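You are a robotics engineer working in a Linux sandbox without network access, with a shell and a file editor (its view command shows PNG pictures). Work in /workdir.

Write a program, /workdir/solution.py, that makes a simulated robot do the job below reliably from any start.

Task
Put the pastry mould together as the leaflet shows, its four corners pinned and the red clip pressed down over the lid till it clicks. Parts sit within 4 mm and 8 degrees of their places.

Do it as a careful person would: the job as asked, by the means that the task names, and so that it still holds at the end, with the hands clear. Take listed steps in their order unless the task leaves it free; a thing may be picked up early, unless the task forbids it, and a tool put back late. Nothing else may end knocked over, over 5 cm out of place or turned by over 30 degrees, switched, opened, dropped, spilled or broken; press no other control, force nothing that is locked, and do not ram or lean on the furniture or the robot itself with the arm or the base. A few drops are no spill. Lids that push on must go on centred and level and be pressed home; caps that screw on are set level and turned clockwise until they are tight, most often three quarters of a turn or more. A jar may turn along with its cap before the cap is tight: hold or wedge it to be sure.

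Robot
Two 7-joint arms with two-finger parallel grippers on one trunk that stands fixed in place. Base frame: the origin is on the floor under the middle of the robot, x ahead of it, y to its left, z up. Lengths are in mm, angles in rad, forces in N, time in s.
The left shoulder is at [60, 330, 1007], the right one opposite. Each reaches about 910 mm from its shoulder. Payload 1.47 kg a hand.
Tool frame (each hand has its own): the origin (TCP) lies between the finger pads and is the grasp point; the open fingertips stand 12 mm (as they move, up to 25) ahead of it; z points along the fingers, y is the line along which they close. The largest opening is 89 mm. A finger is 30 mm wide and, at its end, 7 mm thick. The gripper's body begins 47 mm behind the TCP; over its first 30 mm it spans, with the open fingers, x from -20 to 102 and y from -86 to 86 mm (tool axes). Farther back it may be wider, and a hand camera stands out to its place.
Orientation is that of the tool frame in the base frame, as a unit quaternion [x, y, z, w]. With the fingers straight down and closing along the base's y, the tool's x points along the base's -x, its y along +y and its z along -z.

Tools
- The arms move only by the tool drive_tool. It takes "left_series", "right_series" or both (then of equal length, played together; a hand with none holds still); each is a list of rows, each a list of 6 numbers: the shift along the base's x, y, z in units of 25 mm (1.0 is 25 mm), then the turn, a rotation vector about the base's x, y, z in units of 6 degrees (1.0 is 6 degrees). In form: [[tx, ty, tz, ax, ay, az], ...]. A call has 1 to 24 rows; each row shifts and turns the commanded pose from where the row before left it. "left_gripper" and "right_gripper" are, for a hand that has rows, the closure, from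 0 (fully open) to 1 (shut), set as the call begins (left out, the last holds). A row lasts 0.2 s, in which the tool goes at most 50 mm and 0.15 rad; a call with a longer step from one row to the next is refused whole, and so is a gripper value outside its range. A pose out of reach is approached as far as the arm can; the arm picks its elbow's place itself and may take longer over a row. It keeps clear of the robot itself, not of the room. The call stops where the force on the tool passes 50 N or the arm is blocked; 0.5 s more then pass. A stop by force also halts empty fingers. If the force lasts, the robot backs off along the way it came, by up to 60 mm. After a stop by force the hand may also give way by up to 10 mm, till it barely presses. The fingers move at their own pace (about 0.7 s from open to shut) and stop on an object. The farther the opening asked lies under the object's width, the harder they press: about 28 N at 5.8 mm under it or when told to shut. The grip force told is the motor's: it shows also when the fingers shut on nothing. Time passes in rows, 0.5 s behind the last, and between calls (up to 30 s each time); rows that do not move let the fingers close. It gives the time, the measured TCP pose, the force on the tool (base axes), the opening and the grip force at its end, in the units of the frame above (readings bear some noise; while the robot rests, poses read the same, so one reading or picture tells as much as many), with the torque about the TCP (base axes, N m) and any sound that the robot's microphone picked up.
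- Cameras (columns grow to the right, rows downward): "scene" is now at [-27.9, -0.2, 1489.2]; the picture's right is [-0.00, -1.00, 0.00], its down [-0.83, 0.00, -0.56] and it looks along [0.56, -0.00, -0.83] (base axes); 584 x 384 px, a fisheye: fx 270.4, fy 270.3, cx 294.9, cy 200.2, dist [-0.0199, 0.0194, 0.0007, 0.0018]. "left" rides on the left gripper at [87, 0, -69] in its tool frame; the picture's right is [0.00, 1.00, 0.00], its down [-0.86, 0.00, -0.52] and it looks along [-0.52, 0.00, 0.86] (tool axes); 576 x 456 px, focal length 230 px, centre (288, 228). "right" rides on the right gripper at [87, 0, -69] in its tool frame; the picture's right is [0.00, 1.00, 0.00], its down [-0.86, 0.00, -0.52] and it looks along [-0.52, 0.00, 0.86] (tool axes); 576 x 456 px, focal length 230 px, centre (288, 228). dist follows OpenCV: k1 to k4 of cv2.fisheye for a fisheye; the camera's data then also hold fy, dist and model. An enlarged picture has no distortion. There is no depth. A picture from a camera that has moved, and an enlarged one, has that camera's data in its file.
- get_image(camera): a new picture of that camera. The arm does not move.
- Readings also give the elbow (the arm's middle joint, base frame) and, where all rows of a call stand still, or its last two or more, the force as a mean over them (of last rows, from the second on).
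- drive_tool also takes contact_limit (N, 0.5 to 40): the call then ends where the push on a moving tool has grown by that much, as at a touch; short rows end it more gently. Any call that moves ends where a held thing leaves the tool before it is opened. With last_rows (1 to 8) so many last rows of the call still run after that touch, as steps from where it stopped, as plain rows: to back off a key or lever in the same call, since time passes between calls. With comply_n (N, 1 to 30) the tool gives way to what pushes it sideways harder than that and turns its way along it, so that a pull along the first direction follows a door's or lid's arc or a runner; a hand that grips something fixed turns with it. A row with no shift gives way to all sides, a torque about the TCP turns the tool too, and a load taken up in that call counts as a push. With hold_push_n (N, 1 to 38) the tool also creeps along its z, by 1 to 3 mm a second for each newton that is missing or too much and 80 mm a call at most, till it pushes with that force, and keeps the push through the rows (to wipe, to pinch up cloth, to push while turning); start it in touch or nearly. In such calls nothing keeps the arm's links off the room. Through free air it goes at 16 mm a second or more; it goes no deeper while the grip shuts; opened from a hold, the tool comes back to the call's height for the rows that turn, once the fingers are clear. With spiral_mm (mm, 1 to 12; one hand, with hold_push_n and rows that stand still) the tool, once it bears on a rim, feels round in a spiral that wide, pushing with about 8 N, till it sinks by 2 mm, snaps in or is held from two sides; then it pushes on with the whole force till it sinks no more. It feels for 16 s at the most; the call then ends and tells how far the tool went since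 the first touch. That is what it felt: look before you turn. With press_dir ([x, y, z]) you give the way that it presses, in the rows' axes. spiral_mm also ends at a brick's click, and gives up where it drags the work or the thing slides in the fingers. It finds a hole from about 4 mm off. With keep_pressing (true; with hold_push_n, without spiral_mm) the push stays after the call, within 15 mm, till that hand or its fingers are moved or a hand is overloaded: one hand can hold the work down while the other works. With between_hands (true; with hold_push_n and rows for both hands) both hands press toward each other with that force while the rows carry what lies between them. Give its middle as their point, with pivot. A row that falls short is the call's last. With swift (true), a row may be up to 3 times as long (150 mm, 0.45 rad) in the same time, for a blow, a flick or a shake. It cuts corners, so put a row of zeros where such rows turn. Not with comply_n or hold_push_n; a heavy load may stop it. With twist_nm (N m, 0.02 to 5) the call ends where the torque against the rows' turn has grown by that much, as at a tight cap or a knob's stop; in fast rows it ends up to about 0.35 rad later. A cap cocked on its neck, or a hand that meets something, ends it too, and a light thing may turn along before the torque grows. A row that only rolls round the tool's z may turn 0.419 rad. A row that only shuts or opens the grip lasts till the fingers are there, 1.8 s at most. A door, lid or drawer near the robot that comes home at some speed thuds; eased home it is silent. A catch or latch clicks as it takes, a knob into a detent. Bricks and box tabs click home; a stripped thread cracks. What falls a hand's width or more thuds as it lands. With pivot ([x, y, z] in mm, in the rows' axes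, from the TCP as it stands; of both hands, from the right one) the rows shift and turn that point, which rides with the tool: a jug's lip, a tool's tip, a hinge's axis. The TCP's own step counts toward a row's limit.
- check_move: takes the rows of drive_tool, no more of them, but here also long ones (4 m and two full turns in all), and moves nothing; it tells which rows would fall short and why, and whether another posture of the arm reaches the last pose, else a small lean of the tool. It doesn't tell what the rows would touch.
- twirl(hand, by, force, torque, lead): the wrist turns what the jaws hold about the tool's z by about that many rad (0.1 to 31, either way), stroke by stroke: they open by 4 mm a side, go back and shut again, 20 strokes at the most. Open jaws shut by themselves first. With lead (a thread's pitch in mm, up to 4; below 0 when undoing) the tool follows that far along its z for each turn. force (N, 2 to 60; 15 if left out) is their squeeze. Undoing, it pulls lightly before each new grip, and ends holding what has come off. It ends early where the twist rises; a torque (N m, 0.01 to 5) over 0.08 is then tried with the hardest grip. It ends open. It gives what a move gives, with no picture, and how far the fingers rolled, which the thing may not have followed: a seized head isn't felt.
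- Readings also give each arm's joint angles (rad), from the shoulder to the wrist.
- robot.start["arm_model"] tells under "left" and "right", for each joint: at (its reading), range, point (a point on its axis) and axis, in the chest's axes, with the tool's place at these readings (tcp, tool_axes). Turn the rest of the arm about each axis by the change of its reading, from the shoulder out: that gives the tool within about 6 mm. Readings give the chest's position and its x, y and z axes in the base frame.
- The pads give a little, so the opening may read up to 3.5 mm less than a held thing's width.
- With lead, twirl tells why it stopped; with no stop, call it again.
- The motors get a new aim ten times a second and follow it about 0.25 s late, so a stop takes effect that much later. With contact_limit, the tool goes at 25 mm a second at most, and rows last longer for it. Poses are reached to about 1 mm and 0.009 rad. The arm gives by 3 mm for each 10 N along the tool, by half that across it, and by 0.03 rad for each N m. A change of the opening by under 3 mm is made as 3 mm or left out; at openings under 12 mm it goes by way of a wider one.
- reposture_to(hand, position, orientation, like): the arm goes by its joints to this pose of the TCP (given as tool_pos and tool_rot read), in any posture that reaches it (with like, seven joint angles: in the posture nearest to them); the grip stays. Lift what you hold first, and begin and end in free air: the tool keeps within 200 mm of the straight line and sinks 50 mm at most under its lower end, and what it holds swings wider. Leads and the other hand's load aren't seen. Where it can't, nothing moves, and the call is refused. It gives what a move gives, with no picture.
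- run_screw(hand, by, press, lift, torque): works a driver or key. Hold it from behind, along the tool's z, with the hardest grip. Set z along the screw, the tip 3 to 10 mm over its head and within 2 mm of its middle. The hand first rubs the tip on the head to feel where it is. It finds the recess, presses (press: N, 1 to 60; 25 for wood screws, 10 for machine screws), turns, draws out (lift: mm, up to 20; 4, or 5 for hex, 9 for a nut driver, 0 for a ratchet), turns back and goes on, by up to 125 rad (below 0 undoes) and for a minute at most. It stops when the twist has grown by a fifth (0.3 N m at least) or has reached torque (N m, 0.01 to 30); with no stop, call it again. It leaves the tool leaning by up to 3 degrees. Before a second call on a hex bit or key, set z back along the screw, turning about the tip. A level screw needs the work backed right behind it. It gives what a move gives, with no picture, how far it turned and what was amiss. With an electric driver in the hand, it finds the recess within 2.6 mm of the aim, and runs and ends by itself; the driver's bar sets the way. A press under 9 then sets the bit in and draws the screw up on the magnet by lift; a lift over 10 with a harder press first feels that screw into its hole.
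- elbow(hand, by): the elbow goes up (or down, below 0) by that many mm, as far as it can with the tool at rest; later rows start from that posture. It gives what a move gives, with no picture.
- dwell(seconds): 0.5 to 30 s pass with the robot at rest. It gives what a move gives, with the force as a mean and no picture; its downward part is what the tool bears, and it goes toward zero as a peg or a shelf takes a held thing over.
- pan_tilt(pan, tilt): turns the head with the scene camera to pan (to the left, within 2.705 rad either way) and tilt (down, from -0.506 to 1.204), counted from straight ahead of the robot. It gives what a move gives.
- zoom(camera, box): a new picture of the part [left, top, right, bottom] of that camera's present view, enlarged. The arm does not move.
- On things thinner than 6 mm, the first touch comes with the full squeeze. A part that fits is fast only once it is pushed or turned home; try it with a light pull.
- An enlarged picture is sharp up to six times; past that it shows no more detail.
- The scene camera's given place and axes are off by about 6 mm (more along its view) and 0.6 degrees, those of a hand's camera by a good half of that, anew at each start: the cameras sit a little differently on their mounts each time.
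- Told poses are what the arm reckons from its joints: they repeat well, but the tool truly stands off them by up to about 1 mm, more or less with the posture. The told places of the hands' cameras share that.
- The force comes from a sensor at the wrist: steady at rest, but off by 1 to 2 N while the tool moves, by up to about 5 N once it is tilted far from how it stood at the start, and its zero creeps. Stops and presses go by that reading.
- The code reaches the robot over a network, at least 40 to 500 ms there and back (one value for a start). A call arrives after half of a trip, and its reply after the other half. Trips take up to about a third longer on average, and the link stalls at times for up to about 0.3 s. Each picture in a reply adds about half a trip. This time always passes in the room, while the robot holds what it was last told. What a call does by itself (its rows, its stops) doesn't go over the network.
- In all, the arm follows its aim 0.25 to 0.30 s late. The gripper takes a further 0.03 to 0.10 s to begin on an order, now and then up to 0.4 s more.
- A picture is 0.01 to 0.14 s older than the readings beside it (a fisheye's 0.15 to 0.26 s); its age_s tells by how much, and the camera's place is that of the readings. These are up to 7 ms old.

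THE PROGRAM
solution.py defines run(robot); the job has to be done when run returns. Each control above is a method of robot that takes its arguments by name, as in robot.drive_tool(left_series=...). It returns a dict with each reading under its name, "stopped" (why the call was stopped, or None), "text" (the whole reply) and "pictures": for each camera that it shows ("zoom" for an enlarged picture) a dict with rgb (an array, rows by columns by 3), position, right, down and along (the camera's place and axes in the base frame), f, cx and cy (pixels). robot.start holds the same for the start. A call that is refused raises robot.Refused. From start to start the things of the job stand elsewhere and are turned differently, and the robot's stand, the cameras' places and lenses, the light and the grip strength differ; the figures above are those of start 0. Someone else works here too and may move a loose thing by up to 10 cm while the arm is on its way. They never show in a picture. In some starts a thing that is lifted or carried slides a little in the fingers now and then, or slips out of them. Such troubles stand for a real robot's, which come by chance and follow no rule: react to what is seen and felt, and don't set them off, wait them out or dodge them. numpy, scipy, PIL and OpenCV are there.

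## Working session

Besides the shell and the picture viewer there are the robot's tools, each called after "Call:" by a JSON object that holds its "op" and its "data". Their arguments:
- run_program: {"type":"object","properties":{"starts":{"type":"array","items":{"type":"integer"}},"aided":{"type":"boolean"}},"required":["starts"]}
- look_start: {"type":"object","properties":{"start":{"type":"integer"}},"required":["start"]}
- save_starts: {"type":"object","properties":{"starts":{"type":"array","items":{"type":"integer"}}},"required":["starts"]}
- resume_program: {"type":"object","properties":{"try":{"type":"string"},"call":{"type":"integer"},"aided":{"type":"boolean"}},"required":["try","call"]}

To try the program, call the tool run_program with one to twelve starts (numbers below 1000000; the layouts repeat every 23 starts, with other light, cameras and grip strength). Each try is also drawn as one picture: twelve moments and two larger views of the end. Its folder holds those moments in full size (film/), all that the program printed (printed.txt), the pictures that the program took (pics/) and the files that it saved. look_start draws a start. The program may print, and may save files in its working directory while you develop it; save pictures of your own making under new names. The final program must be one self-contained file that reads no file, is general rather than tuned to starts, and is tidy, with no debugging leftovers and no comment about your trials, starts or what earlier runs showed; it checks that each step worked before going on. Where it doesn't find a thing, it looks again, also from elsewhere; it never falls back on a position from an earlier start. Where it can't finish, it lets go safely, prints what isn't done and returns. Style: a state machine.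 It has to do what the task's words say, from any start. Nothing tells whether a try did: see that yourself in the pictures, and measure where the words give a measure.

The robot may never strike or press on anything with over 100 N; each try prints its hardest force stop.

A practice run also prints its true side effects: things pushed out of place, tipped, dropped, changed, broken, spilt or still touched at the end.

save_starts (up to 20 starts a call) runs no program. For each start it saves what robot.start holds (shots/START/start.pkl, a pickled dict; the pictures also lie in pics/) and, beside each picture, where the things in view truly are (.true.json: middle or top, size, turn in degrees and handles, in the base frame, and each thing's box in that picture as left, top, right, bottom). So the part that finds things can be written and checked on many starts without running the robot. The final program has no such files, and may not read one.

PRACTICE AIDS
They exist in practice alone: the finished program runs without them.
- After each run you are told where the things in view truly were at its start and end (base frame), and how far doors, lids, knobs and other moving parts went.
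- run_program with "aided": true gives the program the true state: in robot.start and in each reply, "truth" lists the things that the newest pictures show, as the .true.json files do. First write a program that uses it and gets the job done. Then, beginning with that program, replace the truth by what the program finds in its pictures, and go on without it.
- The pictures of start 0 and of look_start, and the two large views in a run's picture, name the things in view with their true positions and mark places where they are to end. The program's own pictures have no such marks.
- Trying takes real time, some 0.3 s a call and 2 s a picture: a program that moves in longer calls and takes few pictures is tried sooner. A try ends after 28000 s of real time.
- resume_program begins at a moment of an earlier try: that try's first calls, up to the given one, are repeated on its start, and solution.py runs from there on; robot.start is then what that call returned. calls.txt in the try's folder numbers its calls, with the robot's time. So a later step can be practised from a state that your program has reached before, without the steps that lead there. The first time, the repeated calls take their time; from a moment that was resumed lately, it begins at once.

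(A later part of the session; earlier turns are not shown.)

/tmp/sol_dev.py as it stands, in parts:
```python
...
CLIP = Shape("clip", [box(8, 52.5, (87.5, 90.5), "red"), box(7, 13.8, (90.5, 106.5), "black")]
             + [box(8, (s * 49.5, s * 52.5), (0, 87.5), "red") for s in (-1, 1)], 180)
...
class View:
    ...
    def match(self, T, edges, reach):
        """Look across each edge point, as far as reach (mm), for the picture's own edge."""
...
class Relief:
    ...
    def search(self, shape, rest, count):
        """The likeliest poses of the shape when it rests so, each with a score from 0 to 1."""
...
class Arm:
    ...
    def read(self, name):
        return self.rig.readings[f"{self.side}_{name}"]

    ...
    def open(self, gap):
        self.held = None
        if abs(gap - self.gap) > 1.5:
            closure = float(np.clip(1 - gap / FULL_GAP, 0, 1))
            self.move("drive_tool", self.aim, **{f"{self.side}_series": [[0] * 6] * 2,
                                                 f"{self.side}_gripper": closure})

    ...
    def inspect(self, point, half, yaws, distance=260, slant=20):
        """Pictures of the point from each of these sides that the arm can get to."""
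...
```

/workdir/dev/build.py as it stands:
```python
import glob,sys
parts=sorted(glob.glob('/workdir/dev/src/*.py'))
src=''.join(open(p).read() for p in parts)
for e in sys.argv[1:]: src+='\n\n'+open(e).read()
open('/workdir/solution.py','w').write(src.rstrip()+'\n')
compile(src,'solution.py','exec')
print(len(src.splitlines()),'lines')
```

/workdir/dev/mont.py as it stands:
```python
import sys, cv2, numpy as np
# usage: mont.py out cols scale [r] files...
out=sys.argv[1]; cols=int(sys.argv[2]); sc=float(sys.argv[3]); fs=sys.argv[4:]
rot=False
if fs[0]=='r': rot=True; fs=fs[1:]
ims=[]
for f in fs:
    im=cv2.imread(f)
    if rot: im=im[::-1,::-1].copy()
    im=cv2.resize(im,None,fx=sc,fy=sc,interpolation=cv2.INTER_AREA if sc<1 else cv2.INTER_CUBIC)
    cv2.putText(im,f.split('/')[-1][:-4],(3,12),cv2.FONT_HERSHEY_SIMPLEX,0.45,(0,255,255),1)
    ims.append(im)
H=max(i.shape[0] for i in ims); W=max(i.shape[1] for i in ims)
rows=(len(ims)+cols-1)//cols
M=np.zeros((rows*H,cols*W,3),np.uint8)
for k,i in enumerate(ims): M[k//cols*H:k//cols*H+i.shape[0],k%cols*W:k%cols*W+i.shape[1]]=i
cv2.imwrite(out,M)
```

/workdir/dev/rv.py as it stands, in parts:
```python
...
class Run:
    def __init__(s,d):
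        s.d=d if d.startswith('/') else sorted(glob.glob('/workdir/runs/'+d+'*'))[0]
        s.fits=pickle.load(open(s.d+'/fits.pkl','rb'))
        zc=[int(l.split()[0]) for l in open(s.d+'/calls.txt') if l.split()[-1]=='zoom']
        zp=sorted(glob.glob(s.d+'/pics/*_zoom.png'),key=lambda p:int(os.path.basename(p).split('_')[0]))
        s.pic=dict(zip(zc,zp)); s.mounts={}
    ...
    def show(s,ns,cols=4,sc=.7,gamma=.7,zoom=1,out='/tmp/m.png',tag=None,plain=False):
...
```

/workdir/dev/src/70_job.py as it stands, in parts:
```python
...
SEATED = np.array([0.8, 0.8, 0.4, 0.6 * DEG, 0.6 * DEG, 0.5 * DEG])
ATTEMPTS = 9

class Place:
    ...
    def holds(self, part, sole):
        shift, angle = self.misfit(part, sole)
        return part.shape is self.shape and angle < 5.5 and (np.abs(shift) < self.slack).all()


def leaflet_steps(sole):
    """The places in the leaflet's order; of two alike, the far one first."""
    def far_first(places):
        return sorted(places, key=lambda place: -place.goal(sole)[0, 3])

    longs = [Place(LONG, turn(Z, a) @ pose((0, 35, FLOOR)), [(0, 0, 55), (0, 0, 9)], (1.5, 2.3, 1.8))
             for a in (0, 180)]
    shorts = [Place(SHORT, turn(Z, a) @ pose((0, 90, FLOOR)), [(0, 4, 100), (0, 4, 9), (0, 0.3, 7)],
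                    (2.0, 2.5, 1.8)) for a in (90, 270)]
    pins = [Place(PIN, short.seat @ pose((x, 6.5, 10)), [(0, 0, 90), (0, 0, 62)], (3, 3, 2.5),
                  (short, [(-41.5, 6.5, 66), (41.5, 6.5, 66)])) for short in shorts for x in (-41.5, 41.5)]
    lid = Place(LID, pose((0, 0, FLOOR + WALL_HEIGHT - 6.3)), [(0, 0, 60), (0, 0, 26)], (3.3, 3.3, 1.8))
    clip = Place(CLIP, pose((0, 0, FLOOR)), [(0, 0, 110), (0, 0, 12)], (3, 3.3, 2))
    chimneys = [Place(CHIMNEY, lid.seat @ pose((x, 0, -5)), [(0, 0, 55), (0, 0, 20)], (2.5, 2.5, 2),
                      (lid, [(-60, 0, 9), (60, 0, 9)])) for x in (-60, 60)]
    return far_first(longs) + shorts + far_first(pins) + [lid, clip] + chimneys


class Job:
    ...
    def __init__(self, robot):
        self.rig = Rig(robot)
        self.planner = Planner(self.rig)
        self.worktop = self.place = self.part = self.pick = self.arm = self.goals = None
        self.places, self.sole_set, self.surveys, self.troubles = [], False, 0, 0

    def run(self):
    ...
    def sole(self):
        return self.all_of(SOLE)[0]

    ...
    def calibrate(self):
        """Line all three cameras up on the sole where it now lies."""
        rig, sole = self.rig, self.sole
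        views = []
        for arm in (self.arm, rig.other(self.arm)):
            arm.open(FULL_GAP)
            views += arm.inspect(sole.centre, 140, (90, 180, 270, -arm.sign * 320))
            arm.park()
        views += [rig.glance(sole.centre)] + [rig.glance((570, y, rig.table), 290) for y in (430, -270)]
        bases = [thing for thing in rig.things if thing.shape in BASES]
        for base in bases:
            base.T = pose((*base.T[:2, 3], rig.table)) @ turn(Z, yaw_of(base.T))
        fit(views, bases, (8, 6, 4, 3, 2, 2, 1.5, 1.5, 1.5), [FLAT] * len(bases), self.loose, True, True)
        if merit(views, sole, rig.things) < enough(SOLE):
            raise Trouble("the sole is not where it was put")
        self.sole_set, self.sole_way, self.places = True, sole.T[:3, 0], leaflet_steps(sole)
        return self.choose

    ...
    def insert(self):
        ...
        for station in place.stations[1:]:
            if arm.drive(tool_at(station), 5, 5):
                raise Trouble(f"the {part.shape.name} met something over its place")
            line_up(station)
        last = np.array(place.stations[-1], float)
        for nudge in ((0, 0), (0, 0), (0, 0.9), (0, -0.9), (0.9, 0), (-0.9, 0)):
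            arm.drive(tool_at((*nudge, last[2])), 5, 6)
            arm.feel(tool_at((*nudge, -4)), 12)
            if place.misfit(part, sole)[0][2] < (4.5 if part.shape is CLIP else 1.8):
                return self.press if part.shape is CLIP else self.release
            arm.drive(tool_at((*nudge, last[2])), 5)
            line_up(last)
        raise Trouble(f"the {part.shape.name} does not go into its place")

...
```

View /tmp/m.png

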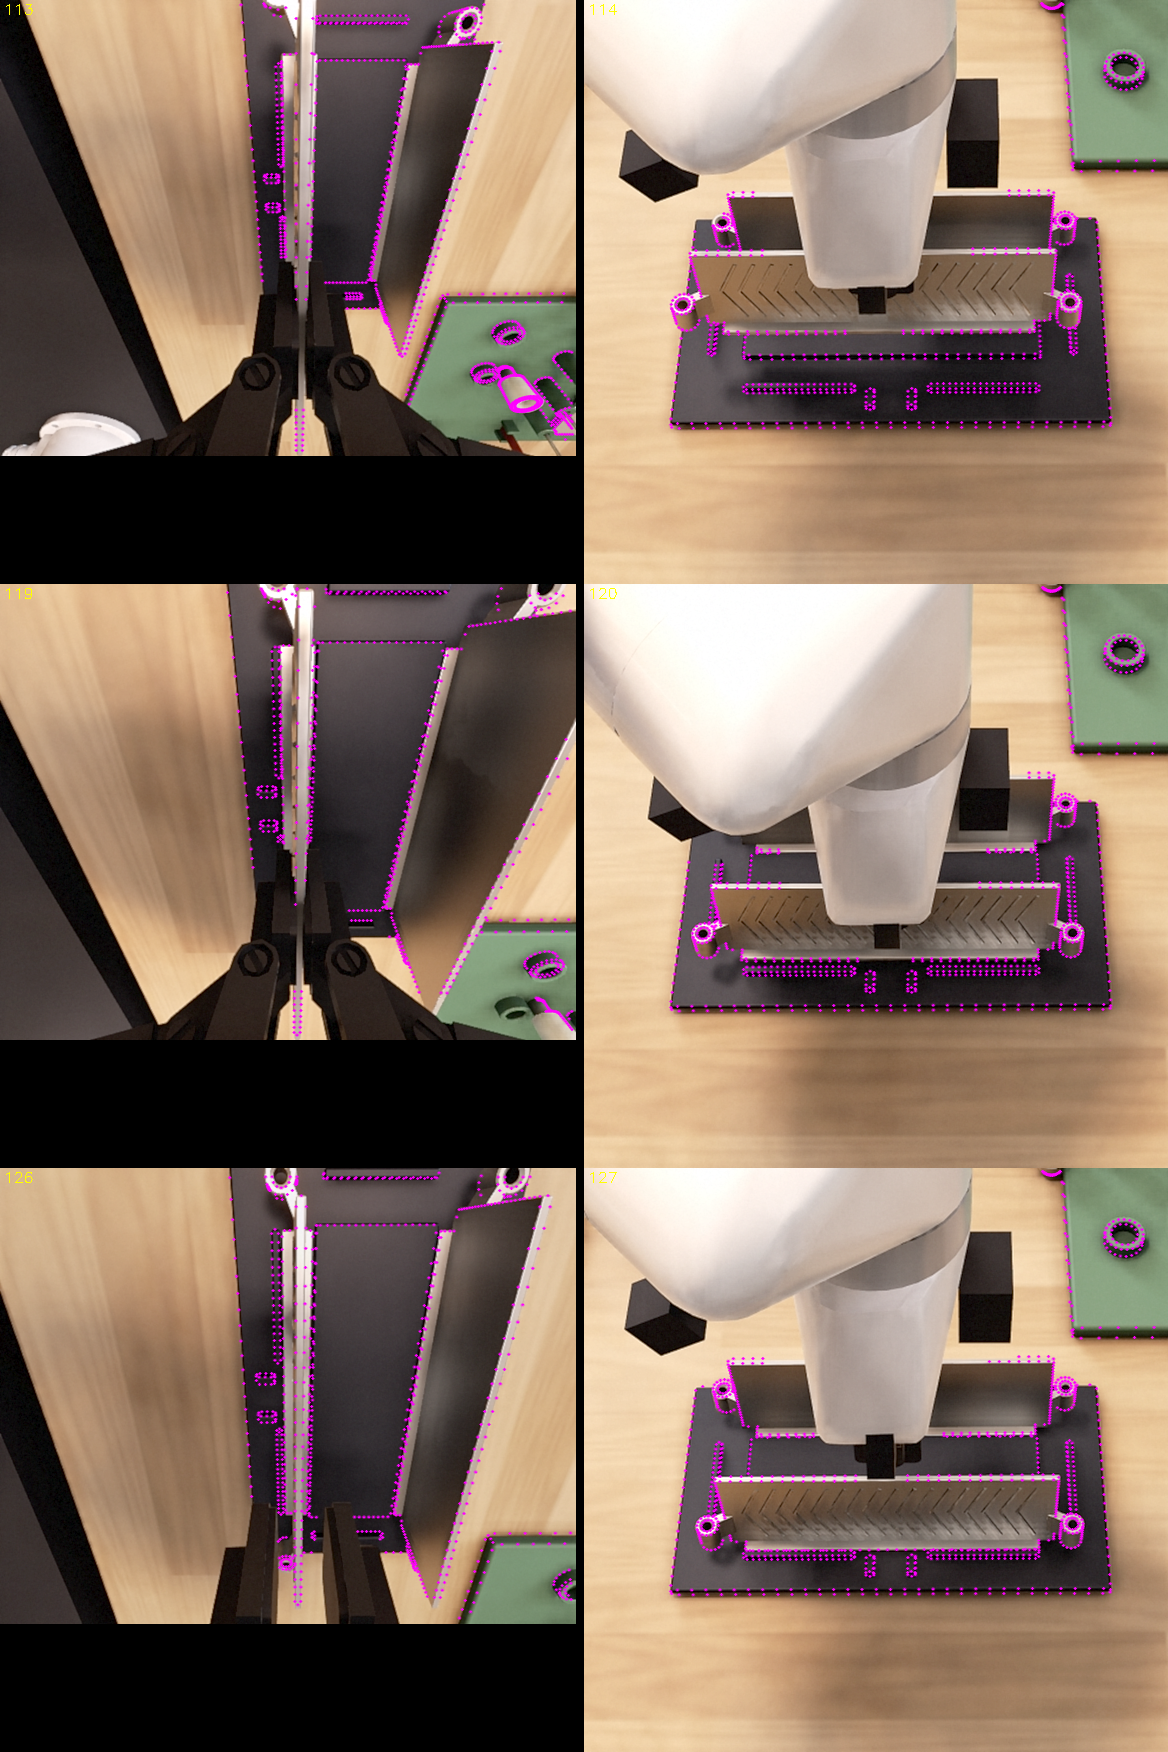

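```bash
cd /workdir && mkdir -p backup && cp -r dev/src backup/src_010 && python3 - <<'E'
import re
p='dev/src/70_job.py'; s=open(p).read()
s=s.replace("return part.shape is self.shape and angle < 5.5 and (np.abs(shift) < self.slack).all()",
"return (part.shape is self.shape and angle < 5.5 and (np.abs(shift[:2]) < self.slack[:2]).all()\n                and -4 < shift[2] < self.slack[2])")
s=s.replace("(1.5, 2.3, 1.8))","(1.5, 2.3, 2.5))").replace("(2.0, 2.5, 1.8))","(2.0, 2.5, 2.5))").replace("(3.3, 3.3, 1.8))","(3.3, 3.3, 2.5))")
s=s.replace("        self.places, self.sole_set, self.surveys, self.troubles = [], False, 0, 0\n","        self.goal = self.meeting = self.sole_way = None\n        self.places, self.sole_set, self.is_aside, self.surveys, self.troubles = [], False, False, 0, 0\n")
s=s.replace("""            views += arm.inspect(sole.centre, 140, (90, 180, 270, -arm.sign * 320))
""","""            for yaw, distance, slant in ((90, 170, 30), (180, 330, 10), (270, 170, 30), (-arm.sign * 320, 260, 20)):
                views += arm.inspect(sole.centre, 140, [yaw], distance, slant)
""")
s=s.replace("< (4.5 if part.shape is CLIP else 1.8)","< (6 if part.shape is CLIP else 2.2)")
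s=s.replace("ATTEMPTS = 9","ATTEMPTS = 4")
open(p,'w').write(s)
E
cat > dev/sum.py <<'E'
import sys,glob,re
# compact log: sum.py run-prefix [level]
lv=int(sys.argv[2]) if len(sys.argv)>2 else 0
for d in sorted(glob.glob('/workdir/runs/'+sys.argv[1]+'*')):
    print('#####',d.split('/')[-1]); last=''
    for l in open(d+'/log.txt'):
        l=l.rstrip()
        if l.startswith('=='): last=l
        if l.startswith('  plan'):
            l=re.sub(r'yaw | skew 0| feel False| aside False| cost|\.\d(?=[ \]])|\.(?=[ \]])','',l); l=re.sub(' +',' ',l)
            if lv or re.search('skew|feel|aside',l) : print(last.split()[2],l[:130])
        elif l.startswith('!!'): print(last,l[:170])
        elif l.startswith('  misfit'):
            if lv or 'NOT' in l: print('   ',last[11:],re.sub(r'(\.\d)\d+',r'\1',l))
        elif l.startswith('  lost') or (lv>1 and l.startswith('  found')) or (lv and l.startswith('  final')): print(re.sub(r'(\.\d)\d+',r'\1',l))
        elif lv and re.match('== (hand_over|set_down|survey|seek|put_away|press)',l): print('   ',l)
    t=open(d+'/printed.txt').read().strip().split('\n')
    print('  >>',*( [x[:200] for x in t[-8:]] if any('Traceback' in x for x in t) else [t[-1][:200]]),sep='\n  ' if any('Traceback' in x for x in t) else ' ')
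E
python3 dev/build.py dev/hook.py
```

```text
2048 lines
```

Call:
{"op": "run_program", "data": {"starts": [3,10,11]}}

```text
start 3: the program ran to its end; ended at 769 s after 483 calls; force stops 0; side effects: none; picture: runs/011_start3/film.png
truly, at the start (base frame, mm): mould sole middle [590.0, 95.0, 746.0], turned -90.0 degrees; long mould wall middle [526.0, 484.0, 787.0], turned -91.0 degrees; short mould wall middle [533.0, 335.0, 787.0], turned 174.0 degrees; long mould wall middle [638.0, 382.0, 787.0], turned -90.0 degrees; short mould wall middle [564.0, 421.0, 787.0], turned 86.0 degrees; corner pin middle [615.0, -97.0, 792.0], turned -90.0 degrees; corner pin middle [615.0, -142.0, 792.0], turned -90.0 degrees; corner pin middle [615.0, -187.0, 792.0], turned -90.0 degrees; corner pin middle [615.0, -232.0, 792.0], turned -90.0 degrees; mould lid middle [698.0, -195.0, 763.0], turned -90.0 degrees; pastry chimney middle [611.0, -57.0, 758.0], turned 105.0 degrees; pastry chimney middle [563.0, -162.0, 770.0], turned 136.0 degrees; lid clip middle [555.0, -280.0, 805.0], turned -90.0 degrees; mould wall board middle [619.0, 374.0, 746.0], turned -96.0 degrees
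truly, at the end (base frame, mm): mould sole middle [376.0, 40.0, 746.0], turned 91.0 degrees; long mould wall middle [338.0, 42.0, 782.0], turned 91.0 degrees; short mould wall middle [377.0, 138.0, 782.0], turned -2.0 degrees; long mould wall middle [414.0, 43.0, 782.0], turned -90.0 degrees; short mould wall middle [375.0, -52.0, 782.0], turned -179.0 degrees; corner pin middle [417.0, -55.0, 797.0], turned 77.0 degrees; corner pin middle [418.0, 142.0, 797.0], turned 98.0 degrees; corner pin middle [334.0, -56.0, 797.0], turned 92.0 degrees; corner pin middle [332.0, 137.0, 787.0], turned 56.0 degrees; mould lid middle [378.0, 41.0, 822.0], turned -89.0 degrees; pastry chimney middle [611.0, -57.0, 758.0], turned 105.0 degrees; pastry chimney middle [563.0, -162.0, 770.0], turned 136.0 degrees; lid clip middle [514.0, 60.0, 793.0], turned 178.0 degrees
Looking again: the left arm fell short by 10 mm.
Looking again: the right arm fell short by 15 mm.
Looking again: the right arm fell short by 15 mm.
Looking again: no hand can take the long wall.
Looking again: no hand can take the long wall.
Looking again: no hand can take the long wall.
Not done: long wall, long wall, short wall, short wall, pin, pin, pin, clip, chimney, chimney

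start 10: the program ran to its end; ended at 1082 s after 656 calls; force stops 0; side effects: none; picture: runs/011_start10/film.png
truly, at the start (base frame, mm): mould sole middle [602.0, 161.0, 746.0], turned -89.0 degrees; long mould wall middle [503.0, 565.0, 787.0], turned 47.0 degrees; short mould wall middle [620.0, 348.0, 787.0], turned -91.0 degrees; long mould wall middle [469.0, 403.0, 787.0], turned -9.0 degrees; short mould wall middle [636.0, 554.0, 787.0], turned -105.0 degrees; corner pin middle [615.0, -47.0, 792.0], turned -90.0 degrees; corner pin middle [615.0, -92.0, 792.0], turned -90.0 degrees; corner pin middle [615.0, -137.0, 792.0], turned -90.0 degrees; corner pin middle [615.0, -182.0, 792.0], turned -90.0 degrees; mould lid middle [698.0, -145.0, 763.0], turned -90.0 degrees; pastry chimney middle [518.0, -172.0, 770.0], turned 157.0 degrees; pastry chimney middle [663.0, -292.0, 758.0], turned 95.0 degrees; lid clip middle [555.0, -230.0, 805.0], turned -90.0 degrees; mould wall board middle [588.0, 439.0, 746.0], turned -91.0 degrees
truly, at the end (base frame, mm): mould sole middle [510.0, 80.0, 746.0], turned 0.0 degrees; long mould wall middle [294.0, 41.0, 747.0], turned 110.0 degrees; short mould wall middle [603.0, 82.0, 782.0], turned -88.0 degrees; long mould wall middle [511.0, 43.0, 782.0], turned -179.0 degrees; short mould wall middle [418.0, 80.0, 782.0], turned 89.0 degrees; corner pin middle [608.0, 40.0, 797.0], turned -18.0 degrees; corner pin middle [414.0, 38.0, 797.0], turned -179.0 degrees; corner pin middle [605.0, 124.0, 797.0], turned 60.0 degrees; corner pin middle [415.0, 121.0, 797.0], turned -41.0 degrees; mould lid middle [511.0, 80.0, 822.0], turned -180.0 degrees; pastry chimney middle [518.0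, -172.0, 770.0], turned 157.0 degrees; pastry chimney middle [663.0, -292.0, 758.0], turned 95.0 degrees; lid clip middle [510.0, 80.0, 800.0], turned -180.0 degrees
Looking again: the long wall slipped out of the left hand.
Looking again: the left arm fell short by 8 mm.
Looking again: the short wall slipped out of the left hand.
Looking again: the left arm fell short by 10 mm.
Looking again: the right arm fell short by 14 mm.
Looking again: the right arm fell short by 21 mm.
Not done: clip, chimney, chimney

start 11: the program ran to its end; ended at 998 s after 618 calls; force stops 0; side effects: none; picture: runs/011_start11/film.png
truly, at the start (base frame, mm): mould sole middle [590.0, 145.0, 746.0], turned -90.0 degrees; long mould wall middle [738.0, 400.0, 787.0], turned 97.0 degrees; short mould wall middle [481.0, 403.0, 787.0], turned -12.0 degrees; long mould wall middle [637.0, 471.0, 787.0], turned -80.0 degrees; short mould wall middle [607.0, 317.0, 787.0], turned 39.0 degrees; corner pin middle [615.0, -47.0, 792.0], turned -90.0 degrees; corner pin middle [615.0, -92.0, 792.0], turned -90.0 degrees; corner pin middle [615.0, -137.0, 792.0], turned -90.0 degrees; corner pin middle [615.0, -182.0, 792.0], turned -90.0 degrees; mould lid middle [698.0, -145.0, 763.0], turned -90.0 degrees; pastry chimney middle [540.0, -50.0, 770.0], turned -90.0 degrees; pastry chimney middle [512.0, -134.0, 770.0], turned -146.0 degrees; lid clip middle [555.0, -230.0, 805.0], turned -90.0 degrees; mould lid board middle [610.0, -145.0, 762.0], turned -90.0 degrees; mould wall board middle [608.0, 424.0, 746.0], turned -92.0 degrees
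truly, at the end (base frame, mm): mould sole middle [377.0, 41.0, 746.0], turned -90.0 degrees; long mould wall middle [414.0, 40.0, 782.0], turned -90.0 degrees; short mould wall middle [302.0, 183.0, 751.0], turned 77.0 degrees; long mould wall middle [339.0, 42.0, 782.0], turned 90.0 degrees; short mould wall middle [375.0, -53.0, 782.0], turned 180.0 degrees; corner pin middle [294.0, 228.0, 746.0], turned 79.0 degrees; corner pin middle [417.0, -57.0, 797.0], turned -112.0 degrees; corner pin middle [278.0, 147.0, 747.0], turned -102.0 degrees; corner pin middle [422.0, -91.0, 748.0], turned 179.0 degrees; mould lid middle [698.0, -146.0, 763.0], turned -90.0 degrees; pastry chimney middle [540.0, -51.0, 770.0], turned -90.0 degrees; pastry chimney middle [512.0, -135.0, 770.0], turned -146.0 degrees; lid clip middle [555.0, -231.0, 805.0], turned -90.0 degrees
Looking again: the pin does not go into its place.
Looking again: no hand can take the pin.
Looking again: the short wall is not seen in the hand.
Looking again: the short wall met something over its place.
Looking again: the pin is not where it was.
Not done: short wall, short wall, pin, pin, pin, pin, lid, clip, chimney, chimney
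```

```bash
cd /workdir && python3 dev/sum.py 011 1 | cut -c1-170
```

```text
##### 011_start10
    == survey #4
#29  plan sole [602 160 746 ] 90 tilt 0 left w 53 gap 66 feel True lean 0 0 0.2s
    == set_down #44 sole
#81  plan long wall [469 402 787] -9 tilt 0 left w 3 gap 25 lean 0 0 0.3s
    #105 long wall   misfit [ 0.2  0.8 -1.9] 0.1 OK
#109  plan long wall [503 564 788] 46 tilt 0 left w 3 gap 25 lean 0 0 0.2s
== insert #118 long wall !! TROUBLE the long wall slipped out of the left hand
== recover #120 long wall !! TROUBLE the left arm fell short by 8 mm
    == seek #122 long wall
  lost long wall [498.6 241.9 883.4] yaw 68.4 tilt 0.3
  lost short wall [620.3 348.2 787.8] yaw -90.7 tilt 0.0
#131  plan long wall [575 278 755] 76 tilt 95 left w 3 gap 15 feel True lean 7 4 0.5s
    == hand_over #146 long wall
    #173 long wall   misfit [ 1.3 -0.3 -1.4] 0.1 OK
#177  plan short wall [636 554 787] -105 tilt 0 left w 3 gap 25 lean 0 0 0.2s
    #204 short wall   misfit [-0.5  0.5 -1.7] 0.3 OK
    == survey #208 short wall
#236  plan short wall [688 351 761] -100 tilt 83 left w 3 gap 15 feel True lean 7 4 1.0s
== grasp #245 short wall !! TROUBLE the short wall slipped out of the left hand
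    == seek #253 short wall
  lost short wall [689.4 351.3 794.5] yaw -100.9 tilt 83.6
#262  plan short wall [684 350 761] -101 tilt 83 left w 3 gap 15 feel True lean 7 4 1.0s
    == hand_over #277 short wall
    #308 short wall   misfit [ 0.   0.6 -1.2] 0.4 OK
#312  plan pin [614 -47 795] -1 tilt 1 left w 12 gap 32 lean 1 0 0.2s
    #361 pin   misfit [ 0.5 -0.9 -1.9] 0.9 OK
#365  plan pin [616 -92 790] -0 tilt 1 left w 12 gap 32 lean 1 0 0.2s
== grasp #369 pin !! TROUBLE the left arm fell short by 10 mm
    == seek #370 pin
#379  plan pin [612 -91 790] -0 tilt 4 right w 12 gap 32 lean 4 0 0.2s
    #409 pin   misfit [-0.  -0.9 -1.4] 0.3 OK
#413  plan pin [ 612 -137 790] 0 tilt 3 right w 12 gap 32 lean 4 0 0.4s
    #440 pin   misfit [ 0.1  0.1 -0.9] 0.3 OK
#444  plan pin [ 614 -183 790] 1 tilt 1 right w 12 gap 32 lean 2 0 0.4s
    #481 pin   misfit [-0.9 -0.3  0.7] 0.6 OK
#485  plan lid [ 698 -144 764 ] 89 tilt 0 right w 10 gap 32 lean 0 0 0.1s
    #507 lid   misfit [ 0.6 -1.3 -0.3] 0.2 OK
#511  plan clip [ 554 -229 803] 89 tilt 0 right w 27 gap 49 lean 0 0 0.1s
    == press #535 clip
== press #535 clip !! TROUBLE the right arm fell short by 14 mm
    == put_away #536 clip
== put_away #536 clip !! TROUBLE the right arm fell short by 21 mm
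== put_away #536 clip !! TROUBLE the right arm fell short by 21 mm
    == put_away #537 clip
    == seek #545 clip
  lost sole [375.7  40.  745.4] yaw 89.8 tilt 0.0
  lost lid [376.7  40.7 821.7] yaw 89.9 tilt 0.3
  lost long wall [413.4  40.  781.3] yaw -89.5 tilt 0.6
  lost short wall [375.6 -52.8 781.6] yaw 179.5 tilt 0.7
  lost pin [417.2 136.8 794.6] yaw 80.1 tilt 1.3
  lost pin [417.4 -56.8 794.8] yaw -80.4 tilt 0.3
  lost short wall [374.8 132.4 781.8] yaw 0.9 tilt 0.6
    == survey #554 clip
  lost pin [332.9 135.4 795.4] yaw 139.9 tilt 0.3
  lost pin [334.9 -55.9 797.1] yaw 40.0 tilt 0.5
  lost long wall [339.3  40.  780.4] yaw 89.9 tilt 0.3
    == survey #581 clip
    == survey #606 clip
    == survey #631 clip
    == survey #656 clip
  >> Not done: clip, chimney, chimney
##### 011_start11
    == survey #4
#29  plan sole [589 144 746 ] 89 tilt 0 left w 53 gap 66 feel True lean 0 0 0.2s
    == set_down #44 sole
#82  plan long wall [737 400 788] 97 tilt 0 left w 3 gap 25 lean 0 0 0.1s
    #105 long wall   misfit [ 0.1 -0.5 -1.4] 0.4 OK
#109  plan long wall [636 471 787] -79 tilt 0 left w 3 gap 25 lean 0 0 0.1s
    #130 long wall   misfit [-0.5 -0.3 -0.4] 0.3 OK
#134  plan short wall [607 316 786] 39 tilt 0 left w 3 gap 25 lean 1 0 0.3s
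    #157 short wall   misfit [1.5 0.3 0.6] 0.5 OK
#161  plan short wall [479 402 787] -11 tilt 0 left w 3 gap 25 lean 1 0 0.2s
    #187 short wall   misfit [-1.6 -0.2 -1.5] 0.5 OK
#191  plan pin [613 -48 793] -0 tilt 1 left w 12 gap 32 lean 2 0 0.1s
    #215 pin   misfit [ 1.  -0.9  1.4] 0.6 OK
#219  plan pin [615 -94 791] -0 tilt 3 left w 12 gap 32 lean 3 0 0.2s
    #243 pin   misfit [-0.2 -0.3 -2.2] 0.7 OK
#247  plan pin [ 613 -139 791] -0 tilt 0 right w 12 gap 32 lean 1 0 0.1s
    #271 pin   misfit [-0.2  1.4 -4.2] 0.2 NOT OK
#275  plan pin [332 138 792] -80 tilt 0 right w 12 gap 32 lean 15 1 0.6s
    #297 pin   misfit [ 0.4  0.5 -3.7] 0.9 OK
#301  plan pin [ 614 -184 792] -0 tilt 2 right w 12 gap 32 lean 3 0 0.2s
== insert #310 pin !! TROUBLE the pin does not go into its place
    == put_away #361 pin
    == seek #368 pin
  lost pin [ 375.3 -179.8  775.8] yaw 79.9 tilt 0.3
#377  plan long wall [335 38 781] 90 tilt 3 left w 3 gap 25 lean 3 0 0.3s
    #397 long wall   misfit [ 0.2  0.5 -0.4] 1.0 OK
== choose #401 long wall !! TROUBLE no hand can take the pin
    == seek #402 pin
#410  plan short wall [377 -53 781] -178 tilt 0 left w 3 gap 25 lean 1 0 0.5s
== insert #420 short wall !! TROUBLE the short wall is not seen in the hand
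    == put_away #446 short wall
    == seek #454 short wall
  lost long wall [336.5  40.5 781.7] yaw 89.7 tilt 0.8
  lost short wall [495.3  59.6 763.4] yaw 90.2 tilt 0.1
  lost short wall [374.8 135.7 781.2] yaw 1.5 tilt 1.0
  lost pin [415.9 135.8 798.1] yaw -79.9 tilt 0.7
  lost pin [333.  136.2 793.2] yaw -80.1 tilt 1.6
  lost pin [416.6 -54.6 795.6] yaw -80.3 tilt 2.7
    == survey #463 short wall
#489  plan long wall [298 45 753] 83 tilt 97 left w 3 gap 15 feel True lean 8 4 0.6s
    == hand_over #503 long wall
    #531 long wall   misfit [ 0.8 -0.5  0. ] 0.1 OK
#535  plan short wall [500 56 776] 86 tilt 5 left w 3 gap 25 lean 5 0 0.4s
== insert #545 short wall !! TROUBLE the short wall met something over its place
    == put_away #554 short wall
    == seek #562 short wall
#571  plan short wall [ 374 -218 774] 89 tilt 0 left w 3 gap 25 lean 1 0 0.4s
    #596 short wall   misfit [ 0.9  0.7 -0. ] 0.3 OK
#600  plan short wall [308 183 751] 80 tilt 90 left w 3 gap 15 feel True lean 4 4 0.8s
== approach #600 short wall !! TROUBLE the pin is not where it was
    == seek #608 short wall
  >> Not done: short wall, short wall, pin, pin, pin, pin, lid, clip, chimney, chimney
##### 011_start3
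    == survey #4
#29  plan sole [591 94 746 ] 89 tilt 0 left w 53 gap 66 feel True lean 0 0 0.2s
    == set_down #44 sole
#80  plan long wall [639 381 788] -90 tilt 0 left w 3 gap 25 lean 0 0 0.1s
    #101 long wall   misfit [ 0.3  0.4 -0.8] 0.3 OK
#105  plan long wall [528 484 787] -90 tilt 0 left w 3 gap 25 lean 0 0 0.1s
    #126 long wall   misfit [-0.6 -0.6 -0.6] 0.1 OK
#130  plan short wall [534 334 787 ] 174 tilt 0 left w 3 gap 25 lean 1 0 0.3s
    #154 short wall   misfit [ 1.  -0.3  0.9] 0.5 OK
#158  plan short wall [565 420 788] 86 tilt 0 left w 3 gap 25 lean 0 0 0.2s
    #182 short wall   misfit [ 0.7  0.2 -0.3] 0.3 OK
#186  plan pin [616 -98 792] -0 tilt 1 left w 12 gap 32 lean 2 0 0.2s
== grasp #190 pin !! TROUBLE the left arm fell short by 10 mm
    == seek #191 pin
#199  plan pin [614 -96 791] 0 tilt 3 right w 12 gap 32 lean 3 0 0.2s
    #226 pin   misfit [-0.3 -0.   0. ] 1.0 OK
#230  plan pin [ 613 -142 791] 0 tilt 2 right w 12 gap 32 lean 3 0 0.2s
    #252 pin   misfit [ 0.5 -0.4 -3.9] 0.5 OK
#256  plan pin [ 615 -188 792] 0 tilt 2 right w 12 gap 32 lean 2 0 0.2s
    #292 pin   misfit [-0.5 -0.2  0.2] 1.4 OK
#296  plan pin [ 614 -233 792] -0 tilt 2 right w 12 gap 32 lean 2 0 0.2s
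    #328 pin   misfit [ 0.6  1.9 -4.7] 2.0 NOT OK
#332  plan pin [335 142 791] 80 tilt 2 right w 12 gap 32 lean 17 2 0.6s
    #376 pin   misfit [-1.7 -2.3 -1.2] 3.0 OK
#380  plan lid [ 698 -194 764] 90 tilt 0 right w 10 gap 32 lean 0 0 0.1s
    #411 lid   misfit [-0.9  1.2  0.1] 0.6 OK
#415  plan clip [ 555 -280 805] 89 tilt 0 right w 27 gap 49 lean 0 0 0.1s
    == press #436 clip
== press #436 clip !! TROUBLE the right arm fell short by 15 mm
    == put_away #437 clip
== put_away #437 clip !! TROUBLE the right arm fell short by 15 mm
== put_away #437 clip !! TROUBLE the right arm fell short by 15 mm
    == put_away #438 clip
    == seek #446 clip
  lost pin [420.9 138.4 792.9] yaw 80.6 tilt 0.8
== choose #455 clip !! TROUBLE no hand can take the long wall
    == seek #456 long wall
  lost short wall [376.4 137.6 782.7] yaw -0.6 tilt 4.6
== choose #464 long wall !! TROUBLE no hand can take the long wall
    == seek #465 long wall
== choose #473 long wall !! TROUBLE no hand can take the long wall
    == seek #474 long wall
  >> Not done: long wall, long wall, short wall, short wall, pin, pin, pin, clip, chimney, chimney
```

```bash
cd /workdir && awk '/== approach.*pin/{c++} c>=1' runs/011_start3/log.txt | sed 's/wob.*//; s/STOP.*/STOP/; s/{.contact_limit.: /L/' | head -42; echo ......; grep -n "== press" runs/011_start3/log.txt; grep -B22 -A8 "== press" runs/011_start3/log.txt | sed 's/wob.*//; s/STOP stopped.*asked/STOP/; s/{.contact_limit.: /L/' | head -70
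```

```text
== approach #186 pin
     #187 282s drive l n2  [379.5, -49.4, 888.1] F [0.2, 0.1, 0.0] gap 32.0 
     #188 284s repos l n0  [613.3, -96.5, 909.8] F [0.2, 0.0, 0.1] gap 32.0 
  confirm pin [614.9 -94.2 791.7] yaw -0.8 tilt 6.0 moved 9.9 7.5 0.56 True
== grasp #190 pin
     #191 286s drive l n2  [614.1, -101.0, 892.9] F [0.4, 0.3, 0.4] gap 32.0 
!! TROUBLE the left arm fell short by 10 mm
== recover #191 pin
== seek #191 pin
     #192 289s repos l n0  [249.6, 640.3, 1050.3] F [-0.1, 0.2, -0.1] gap 32.0 
     #194 294s repos r n0  [615.2, -88.4, 1023.0] F [-0.1, 0.2, 0.2] gap 88.8 
     #196 296s repos r n0  [610.0, -92.8, 1022.9] F [0.0, 0.2, 0.2] gap 88.8 
     #198 299s repos r n0  [613.1, -98.9, 1022.5] F [0.0, 0.3, -0.1] gap 88.8 
  confirm lid board [ 610.7 -194.9  761.7] yaw -90.0 tilt 0.0 moved 1.5 0.3 0.41 0.34 True
  confirm lid [ 698.8 -194.7  764.9] yaw 90.0 tilt 0.2 moved 1.4 0.3 0.79 True
  confirm pin [ 614.8 -233.6  792.1] yaw -0.0 tilt 2.1 moved 1.9 1.9 0.55 True
  confirm pin [ 615.7 -188.6  792.2] yaw 0.5 tilt 2.0 moved 1.8 1.8 0.51 True
  confirm pin [ 613.8 -142.8  791.4] yaw 0.6 tilt 2.8 moved 3.4 2.6 0.5 True
  confirm pin [614.3 -96.2 791.4] yaw 0.0 tilt 3.2 moved 4.6 3.5 0.49 True
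  confirm chimney [ 564.  -161.6  771.2] yaw 0.1 tilt 1.0 moved 1.9 0.8 0.74 True
  confirm chimney [612.  -56.9 759.5] yaw 0.0 tilt 0.3 moved 1.7 0.7 0.66 True
  stock 1s
== choose #199 pin
  plan pin [614.3 -96.2 791.4] yaw 0.0 tilt 3.2 right w 12 gap 32 skew 0 feel False lean 3 cost 0.2 aside False 0.2s
== approach #199 pin
     #200 302s drive r n2  [613.2, -99.0, 1022.5] F [0.0, 0.3, -0.2] gap 32.0 
     #201 306s repos r n0  [618.0, -101.2, 908.3] F [-0.1, 0.5, 0.0] gap 32.0 
  confirm pin [614.7 -93.8 792.2] yaw 0.7 tilt 6.2 moved 4.9 3.6 0.56 True
== grasp #203 pin
     #204 307s drive r n1  [616.2, -104.1, 883.5] F [-0.2, 0.2, -0.1] gap 31.7 
     #205 310s drive r n8 L5.0} [616.1, -99.7, 845.2] F [-0.1, 0.4, -0.1] gap 31.7 
     #206 311s drive r n4 L5.0} [616.1, -99.0, 839.6] F [-0.1, 0.2, 0.0] gap 31.7 
     #207 312s drive r n2  [616.1, -99.0, 839.8] F [0.1, 0.2, 0.3] gap 11.2 
     #208 315s drive r n9 L25} [615.7, -99.0, 884.5] F [0.0, 0.3, -0.4] gap 11.2 
== carry #208 pin
== insert #208 pin
     #209 316s drive r n2  [615.3, -99.0, 932.4] F [-0.5, 0.1, -0.5] gap 11.2 
     #210 320s repos r n0  [418.6, -55.8, 934.2] F [-0.3, 0.2, -0.2] gap 11.2 
  gauge #212 d [-1.   1.   5.2] [-0.1  5.7  0. ] m 0.59 sole 0.53 [-0.5  0.9 85. ] 
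     #213 321s drive r n2 L6} [418.6, -49.9, 938.3] F [-0.2, 0.3, -0.1] gap 11.2 
  gauge #215 d [ 1.   0.3 -1.6] [ 0.   0.1 -0. ] m 0.56 sole 0.52 [-0.2 -0.6 91. ] 
     #216 323s drive r n1 L6} [418.9, -50.3, 937.7] F [0.2, 0.3, 0.1] gap 11.2 
......
469:== press #436 clip
== approach #415 clip
     #416 557s drive r n2  [380.4, 38.0, 918.2] F [-0.4, 0.1, 0.0] gap 49.5 
     #417 562s repos r n0  [555.5, -280.0, 939.5] F [-0.2, 0.1, 0.2] gap 49.5 
  confirm clip [ 555.9 -280.4  804.9] yaw 89.9 tilt 0.4 moved 1.4 0.6 0.59 True
== grasp #419 clip
     #420 564s drive r n1  [556.2, -281.2, 914.1] F [-0.3, -0.3, 0.8] gap 49.5 
     #421 566s drive r n8 L5.0} [555.7, -281.2, 874.6] F [-0.2, 0.3, 0.1] gap 49.5 
     #422 567s drive r n4 L5.0} [555.5, -281.3, 868.2] F [-0.2, 0.4, 0.3] gap 49.5 
     #423 569s drive r n2  [555.6, -281.3, 868.4] F [-0.1, 0.3, 0.2] gap 28.1 
     #424 571s drive r n9 L25} [555.7, -281.4, 913.7] F [-0.4, 0.5, -0.8] gap 28.1 
== carry #424 clip
== insert #424 clip
     #425 573s drive r n3  [555.8, -281.3, 1007.3] F [-0.1, 0.2, -0.8] gap 28.1 
     #426 578s repos r n0  [376.7, 40.3, 1007.3] F [-0.2, 0.3, -0.5] gap 28.1 
     #427 579s drive r n1  [376.9, 40.6, 974.4] F [-0.8, 0.5, -0.5] gap 28.1 
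  gauge #429 d [-0.7 -0.3 -0.8] [ 0.  -0.4 -1.3] m 0.67 sole 0.41 [ -1.    0.3 111.1] 
     #430 581s drive r n1 L6} [376.2, 39.8, 972.9] F [-0.2, 0.3, -0.7] gap 28.1 
     #431 585s drive r n20 L5} [376.7, 40.2, 874.7] F [-0.2, 0.5, -0.4] gap 28.1 
  gauge #433 d [-0.7 -0.3 -0.7] [-0.2 -0.1 -0.1] m 0.63 sole 0.34 [-0.5  0.4 12.1] 
     #434 587s drive r n1 L6} [375.7, 39.3, 875.0] F [-0.4, 0.3, -0.5] gap 28.1 
     #435 588s drive r n1 L5.0} [375.7, 39.2, 870.3] F [-0.5, 0.6, -0.3] gap 28.1 
     #436 590s drive r n8 L5.0} [375.6, 40.1, 867.9] F [-0.5, 0.2, 0.3] gap 28.1 STOP; the commanded pose now lies on the row's line, as far along as t
== press #436 clip
     #437 594s drive r n16 L40} [374.5, 45.5, 865.9] F [-9.3, 0.0, 22.6] gap 28.1 
!! TROUBLE the right arm fell short by 15 mm
== recover #437 clip
== put_away #437 clip
     #438 595s drive r n5  [375.9, 39.4, 882.0] F [-0.2, 0.3, -0.5] gap 28.1 
!! TROUBLE the right arm fell short by 15 mm
!! TROUBLE the right arm fell short by 15 mm
== recover #438 clip
```

```bash
cd /workdir && cat > dev/lg.sh <<'E'
#!/bin/bash
# lg.sh run from to
python3 - "$@" <<'P'
import sys,re,glob
d=sorted(glob.glob('/workdir/runs/'+sys.argv[1]+'*'))[0]; a,b=int(sys.argv[2]),int(sys.argv[3]); n=0
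for l in open(d+'/log.txt'):
    m=re.search(r'#(\d+)',l)
    if m: n=int(m.group(1))
    if a<=n<=b:
        l=re.sub(r'wob.*','',l.rstrip()); l=re.sub(r'STOP stopped in row (\d+).*as was asked[^|]*',r'TOUCH\1',l); l=l.replace("{'contact_limit': ",'L').replace('drive ','').replace(', ',' ')
        print(re.sub(' +',' ',l)[:230])
P
E
chmod +x dev/lg.sh; dev/lg.sh 011_start10 529 545; echo; dev/lg.sh 011_start3 296 376 | grep -v "^ #.* L6" | head -90
```

```text
 #529 834s r n20 L5} [374.6 40.1 873.4] F [-0.7 0.6 -0.7] gap 28.2
 gauge #531 d [ 0.1 0.1 -0.1] [ 0.1 -0.1 -0. ] m 0.61 sole 0.25 [ 0.4 -0.1 11.5] 
 #532 836s r n1 L6} [374.6 40.2 873.7] F [-0.5 0.5 -0.8] gap 28.2
 #533 838s r n1 L6} [374.6 40.2 873.7] F [-0.5 0.5 -0.7] gap 28.2
 #534 838s r n1 L5.0} [374.0 40.0 869.8] F [-0.2 0.1 -0.6] gap 28.2
 #535 840s r n8 L5.0} [374.8 40.1 864.1] F [-0.5 0.5 -0.2] gap 28.2 TOUCH6
== press #535 clip
 #536 844s r n16 L40} [375.6 40.2 862.5] F [-6.9 -9.6 26.4] gap 28.2
!! TROUBLE the right arm fell short by 14 mm
== recover #536 clip
== put_away #536 clip
 #537 846s r n5 [373.1 38.6 872.2] F [-1.0 0.1 -14.7] gap 28.2
!! TROUBLE the right arm fell short by 21 mm
!! TROUBLE the right arm fell short by 21 mm
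== recover #537 clip
== put_away #537 clip
 #538 849s r n5 [374.2 39.5 907.7] F [-0.4 0.6 -14.2] gap 28.2
 #539 852s r n3 [373.6 39.1 1004.5] F [-0.1 0.3 -14.5] gap 28.2 heard: thud
 #540 854s repos r n0 [510.8 81.1 1004.2] F [0.1 0.2 -13.4] gap 28.2
 #541 856s r n3 [508.9 81.1 895.4] F [-0.9 0.4 -14.0] gap 28.2
 #542 858s r n6 L5.0} [509.1 80.9 870.2] F [-0.2 0.6 -13.4] gap 28.2
 #543 860s r n17 L5.0} [509.3 80.6 862.7] F [0.2 0.2 -11.7] gap 28.2 TOUCH8
 #544 863s r n2 [508.3 80.7 861.6] F [-0.3 0.7 -0.1] gap 39.0
 #545 865s r n6 [507.8 82.1 932.3] F [-0.4 0.4 -0.7] gap 39.0
== seek #545 clip

== choose #296 pin
 plan pin [ 614.8 -233.6 792.1] yaw -0.0 tilt 2.1 right w 12 gap 32 skew 0 feel False lean 2 cost 0.1 aside False 0.2s
== approach #296 pin
 #297 420s r n2 [334.9 -49.6 914.6] F [-0.4 0.1 -0.2] gap 32.3
 #298 424s repos r n0 [616.7 -230.3 908.7] F [-0.5 0.3 -0.1] gap 32.3
 confirm pin [ 615.6 -229.2 792.9] yaw 0.2 tilt 5.7 moved 9.8 7.7 0.52 True
== grasp #300 pin
 #301 426s r n2 [614.9 -238.6 885.2] F [-0.3 0.1 0.3] gap 32.3
 #302 428s r n8 L5.0} [615.2 -234.1 845.2] F [-0.2 0.2 0.0] gap 32.3
 #303 429s r n4 L5.0} [615.1 -234.1 839.3] F [-0.4 0.3 0.0] gap 32.3
 #304 431s r n2 [615.1 -234.0 839.4] F [-0.2 0.5 0.3] gap 11.2
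 #305 433s r n9 L25} [615.3 -234.5 884.4] F [-0.2 0.4 0.1] gap 11.2
== carry #305 pin
== insert #305 pin
 #306 434s r n2 [614.4 -234.3 930.5] F [-0.2 0.3 -0.4] gap 11.2
 #307 438s repos r n0 [334.9 139.2 934.3] F [-0.3 0.1 -0.2] gap 11.2
 gauge #309 d [-1.2 1. 5.5] [-0.2 5.8 0. ] m 0.60 sole 0.49 [ 0.3 -1. 84.9] 
 gauge #312 d [-0.6 -0.1 0.5] [ 0.1 0.2 -0. ] m 0.59 sole 0.50 [-0.3 -0.1 89.5] 
 #313 442s r n6 L5} [335.9 145.7 911.3] F [-0.4 0.3 0.0] gap 11.2
 gauge #315 d [ 0.8 -0.2 -1.1] [ 0.1 -1. -0. ] m 0.61 sole 0.44 [-0.1 0.7 62.8] 
 #318 448s r n11 L5.0} [335.8 146.0 865.0] F [-0.5 0.0 2.0] gap 11.2 TOUCH11
 #319 450s r n10 [335.3 142.3 910.6] F [-0.2 0.1 -0.3] gap 11.2
 gauge #321 d [0.1 0.2 0.4] [ 0.2 0.7 -0. ] m 0.62 sole 0.42 [-0.8 -4.1 61.6] 
 gauge #324 d [-0.4 -0. 0.4] [ 0.1 0.1 -0. ] m 0.59 sole 0.43 [ 0.6 -0.9 61.3] 
 #327 457s r n11 L5.0} [335.9 147.5 856.5] F [-0.3 0.4 -0.2] gap 11.2
 #328 460s r n8 L5.0} [335.7 147.6 844.9] F [-0.3 0.5 -0.1] gap 11.2
== release #328 pin
 #329 461s r n2 [335.6 147.6 845.0] F [-0.3 0.6 0.1] gap 22.4
 #330 463s r n6 [337.0 154.9 914.6] F [-0.3 0.2 -0.1] gap 22.4
 misfit [ 0.6 1.9 -4.7] 2.0276206762921087 NOT OK
 merit 0.47
== choose #332 pin
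 plan pin [335.9 142.9 791.9] yaw 80.7 tilt 2.0 right w 12 gap 32 skew 0 feel False lean 17 cost 2.0 aside False 0.6s
== approach #332 pin
 #333 465s r n2 [337.2 154.8 914.4] F [-0.4 0.2 -0.2] gap 32.3
 #334 467s repos r n0 [321.5 169.9 905.5] F [-0.3 0.3 0.1] gap 32.3
 confirm pin [336.9 145.8 796.4] yaw 83.5 tilt 3.0 moved 5.1 3.0 0.64 True
== grasp #336 pin
 #337 468s r n1 [325.6 168.3 886.8] F [-0.4 0.3 -0.1] gap 32.3
 #338 470s r n8 L5.0} [331.5 157.6 849.1] F [-0.3 0.3 0.1] gap 32.3
 #339 472s r n4 L5.0} [332.1 156.1 844.0] F [-0.3 0.2 0.1] gap 32.3
 #340 473s r n2 [332.0 156.0 844.1] F [-1.1 -0.2 0.2] gap 11.6
 #341 476s r n9 L25} [332.3 156.0 888.8] F [-0.5 0.2 -0.3] gap 11.6
== carry #341 pin
== insert #341 pin
 #342 477s r n2 [331.9 155.5 932.4] F [-0.5 0.2 -0.2] gap 11.2
 #343 478s repos r n0 [336.7 150.3 934.7] F [0.0 0.5 0.0] gap 11.2
 gauge #345 d [ 0.6 -0.1 -1.1] [ 0.9 0.5 -0.3] m 0.53 sole 0.50 [ 0.3 1.1 91.4] 
 #347 482s r n6 L5} [335.4 150.1 905.5] F [-0.3 0.4 0.1] gap 11.2
 gauge #349 d [0.1 0.2 0.3] [ 0.4 0.4 -0.1] m 0.50 sole 0.46 [ 0.1 -0. 62. ] 
 #352 485s r n11 L5.0} [335.0 150.6 900.8] F [-0.2 0.3 0.5] gap 11.2 TOUCH3
 #353 486s r n1 [334.8 150.4 904.9] F [-0.3 0.2 -0.3] gap 11.2
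 gauge #355 d [-0. 0.1 0. ] [ 0.2 0.1 -0. ] m 0.54 sole 0.44 [ 0.2 -0.1 61.4] 
 #357 491s r n11 L5.0} [334.2 151.3 866.5] F [-0.3 0.1 1.0] gap 11.2 TOUCH11
 #358 493s r n8 [334.8 149.9 905.0] F [-0.2 0.4 -0.1] gap 11.2
 gauge #360 d [ 0.6 -0.3 0.7] [-0.2 -1.3 0.1] m 0.55 sole 0.50 [ 0.1 -0.1 60.7] 
 #363 498s r n11 L5.0} [334.7 149.8 865.7] F [-0.3 0.3 0.2] gap 11.2 TOUCH11
 #364 501s r n9 [334.8 149.0 906.5] F [-0.3 0.3 -0.2] gap 11.2
 gauge #366 d [-0.8 0.6 1.2] [-0.2 4.6 0.1] m 0.55 sole 0.56 [ 1.3 -1.3 61.1] 
 gauge #369 d [ 1.2 0. -1.8] [ 0.1 -4. -0. ] m 0.52 sole 0.51 [ 0.1 1.1 63.4] 
 gauge #372 d [-0.4 -0.3 0.6] [ 0.3 2. -0.1] m 0.57 sole 0.57 [-0.2 -1.7 61.1] 
 #375 509s r n11 L5.0} [333.4 149.7 852.0] F [-0.4 0.4 0.2] gap 11.2
 #376 512s r n8 L5.0} [333.7 150.2 842.2] F [-0.8 0.2 3.3] gap 11.2
== release #376 pin
```

```bash
cd /workdir && grep -h "heard" runs/011*/log.txt | sed 's/STOP stopped.*asked/STOP/' | cut -c1-260; grep -h STOP runs/011*/log.txt | grep -v "as was asked" | cut -c1-300; python3 dev/mont.py /tmp/m.png 3 0.75 $(ls runs/011_start10/film/*.png | tail -6); ls runs/011_start10/film
```

```text
     #120 210s repos l n0  [501.0, 240.7, 918.1] F [-1.7, -4.0, 1.1] gap 0.0 STOP stopped (left hand): the held thing left the tool; the commanded pose is now the measured one heard: thud
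     #539 852s drive r n3  [373.6, 39.1, 1004.5] F [-0.1, 0.3, -14.5] gap 28.2  heard: thud
     #120 210s repos l n0  [501.0, 240.7, 918.1] F [-1.7, -4.0, 1.1] gap 0.0 STOP stopped (left hand): the held thing left the tool; the commanded pose is now the measured one heard: thud
     #251 433s drive l n9 {'contact_limit': 25} [653.4, 358.5, 820.1] F [-0.4, 0.0, 0.2] gap 0.0 STOP stopped in row 7 (left hand): the held thing left the tool; the commanded pose is now the measured one
00_0s.png
01_41s.png
02_99s.png
03_130s.png
04_183s.png
05_255s.png
06_357s.png
07_493s.png
08_676s.png
09_790s.png
10_927s.png
11_1082s.png
```

```bash
cd /workdir && cat > /tmp/a.py <<'E'
exec(open('/workdir/dev/dv.py').read()); exec(open('/workdir/dev/rv.py').read())
R=Run('011_start10'); print([(f[0][0],f[1]) for f in R.fits if 140<f[1]<180 or f[1]>505][:40])
R.show([177,208,485,531],cols=4,sc=.7,tag=None,plain=True)
E
python3 /tmp/a.py
```

```text
[('g', 150), ('g', 153), ('g', 164), ('g', 167), ('g', 170), ('r', 177), ('r', 511), ('c', 515), ('g', 525), ('g', 528), ('g', 531), ('c', 554), ('c', 554), ('c', 554), ('c', 554), ('c', 554), ('c', 554), ('c', 554), ('c', 554), ('s', 554), ('c', 581), ('c', 581), ('c', 581), ('c', 581), ('c', 581), ('c', 581), ('c', 581), ('c', 581), ('c', 581), ('c', 581), ('s', 581), ('c', 606), ('c', 606), ('c', 606), ('c', 606), ('c', 606), ('c', 606), ('c', 606), ('c', 606), ('c', 606)]
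```

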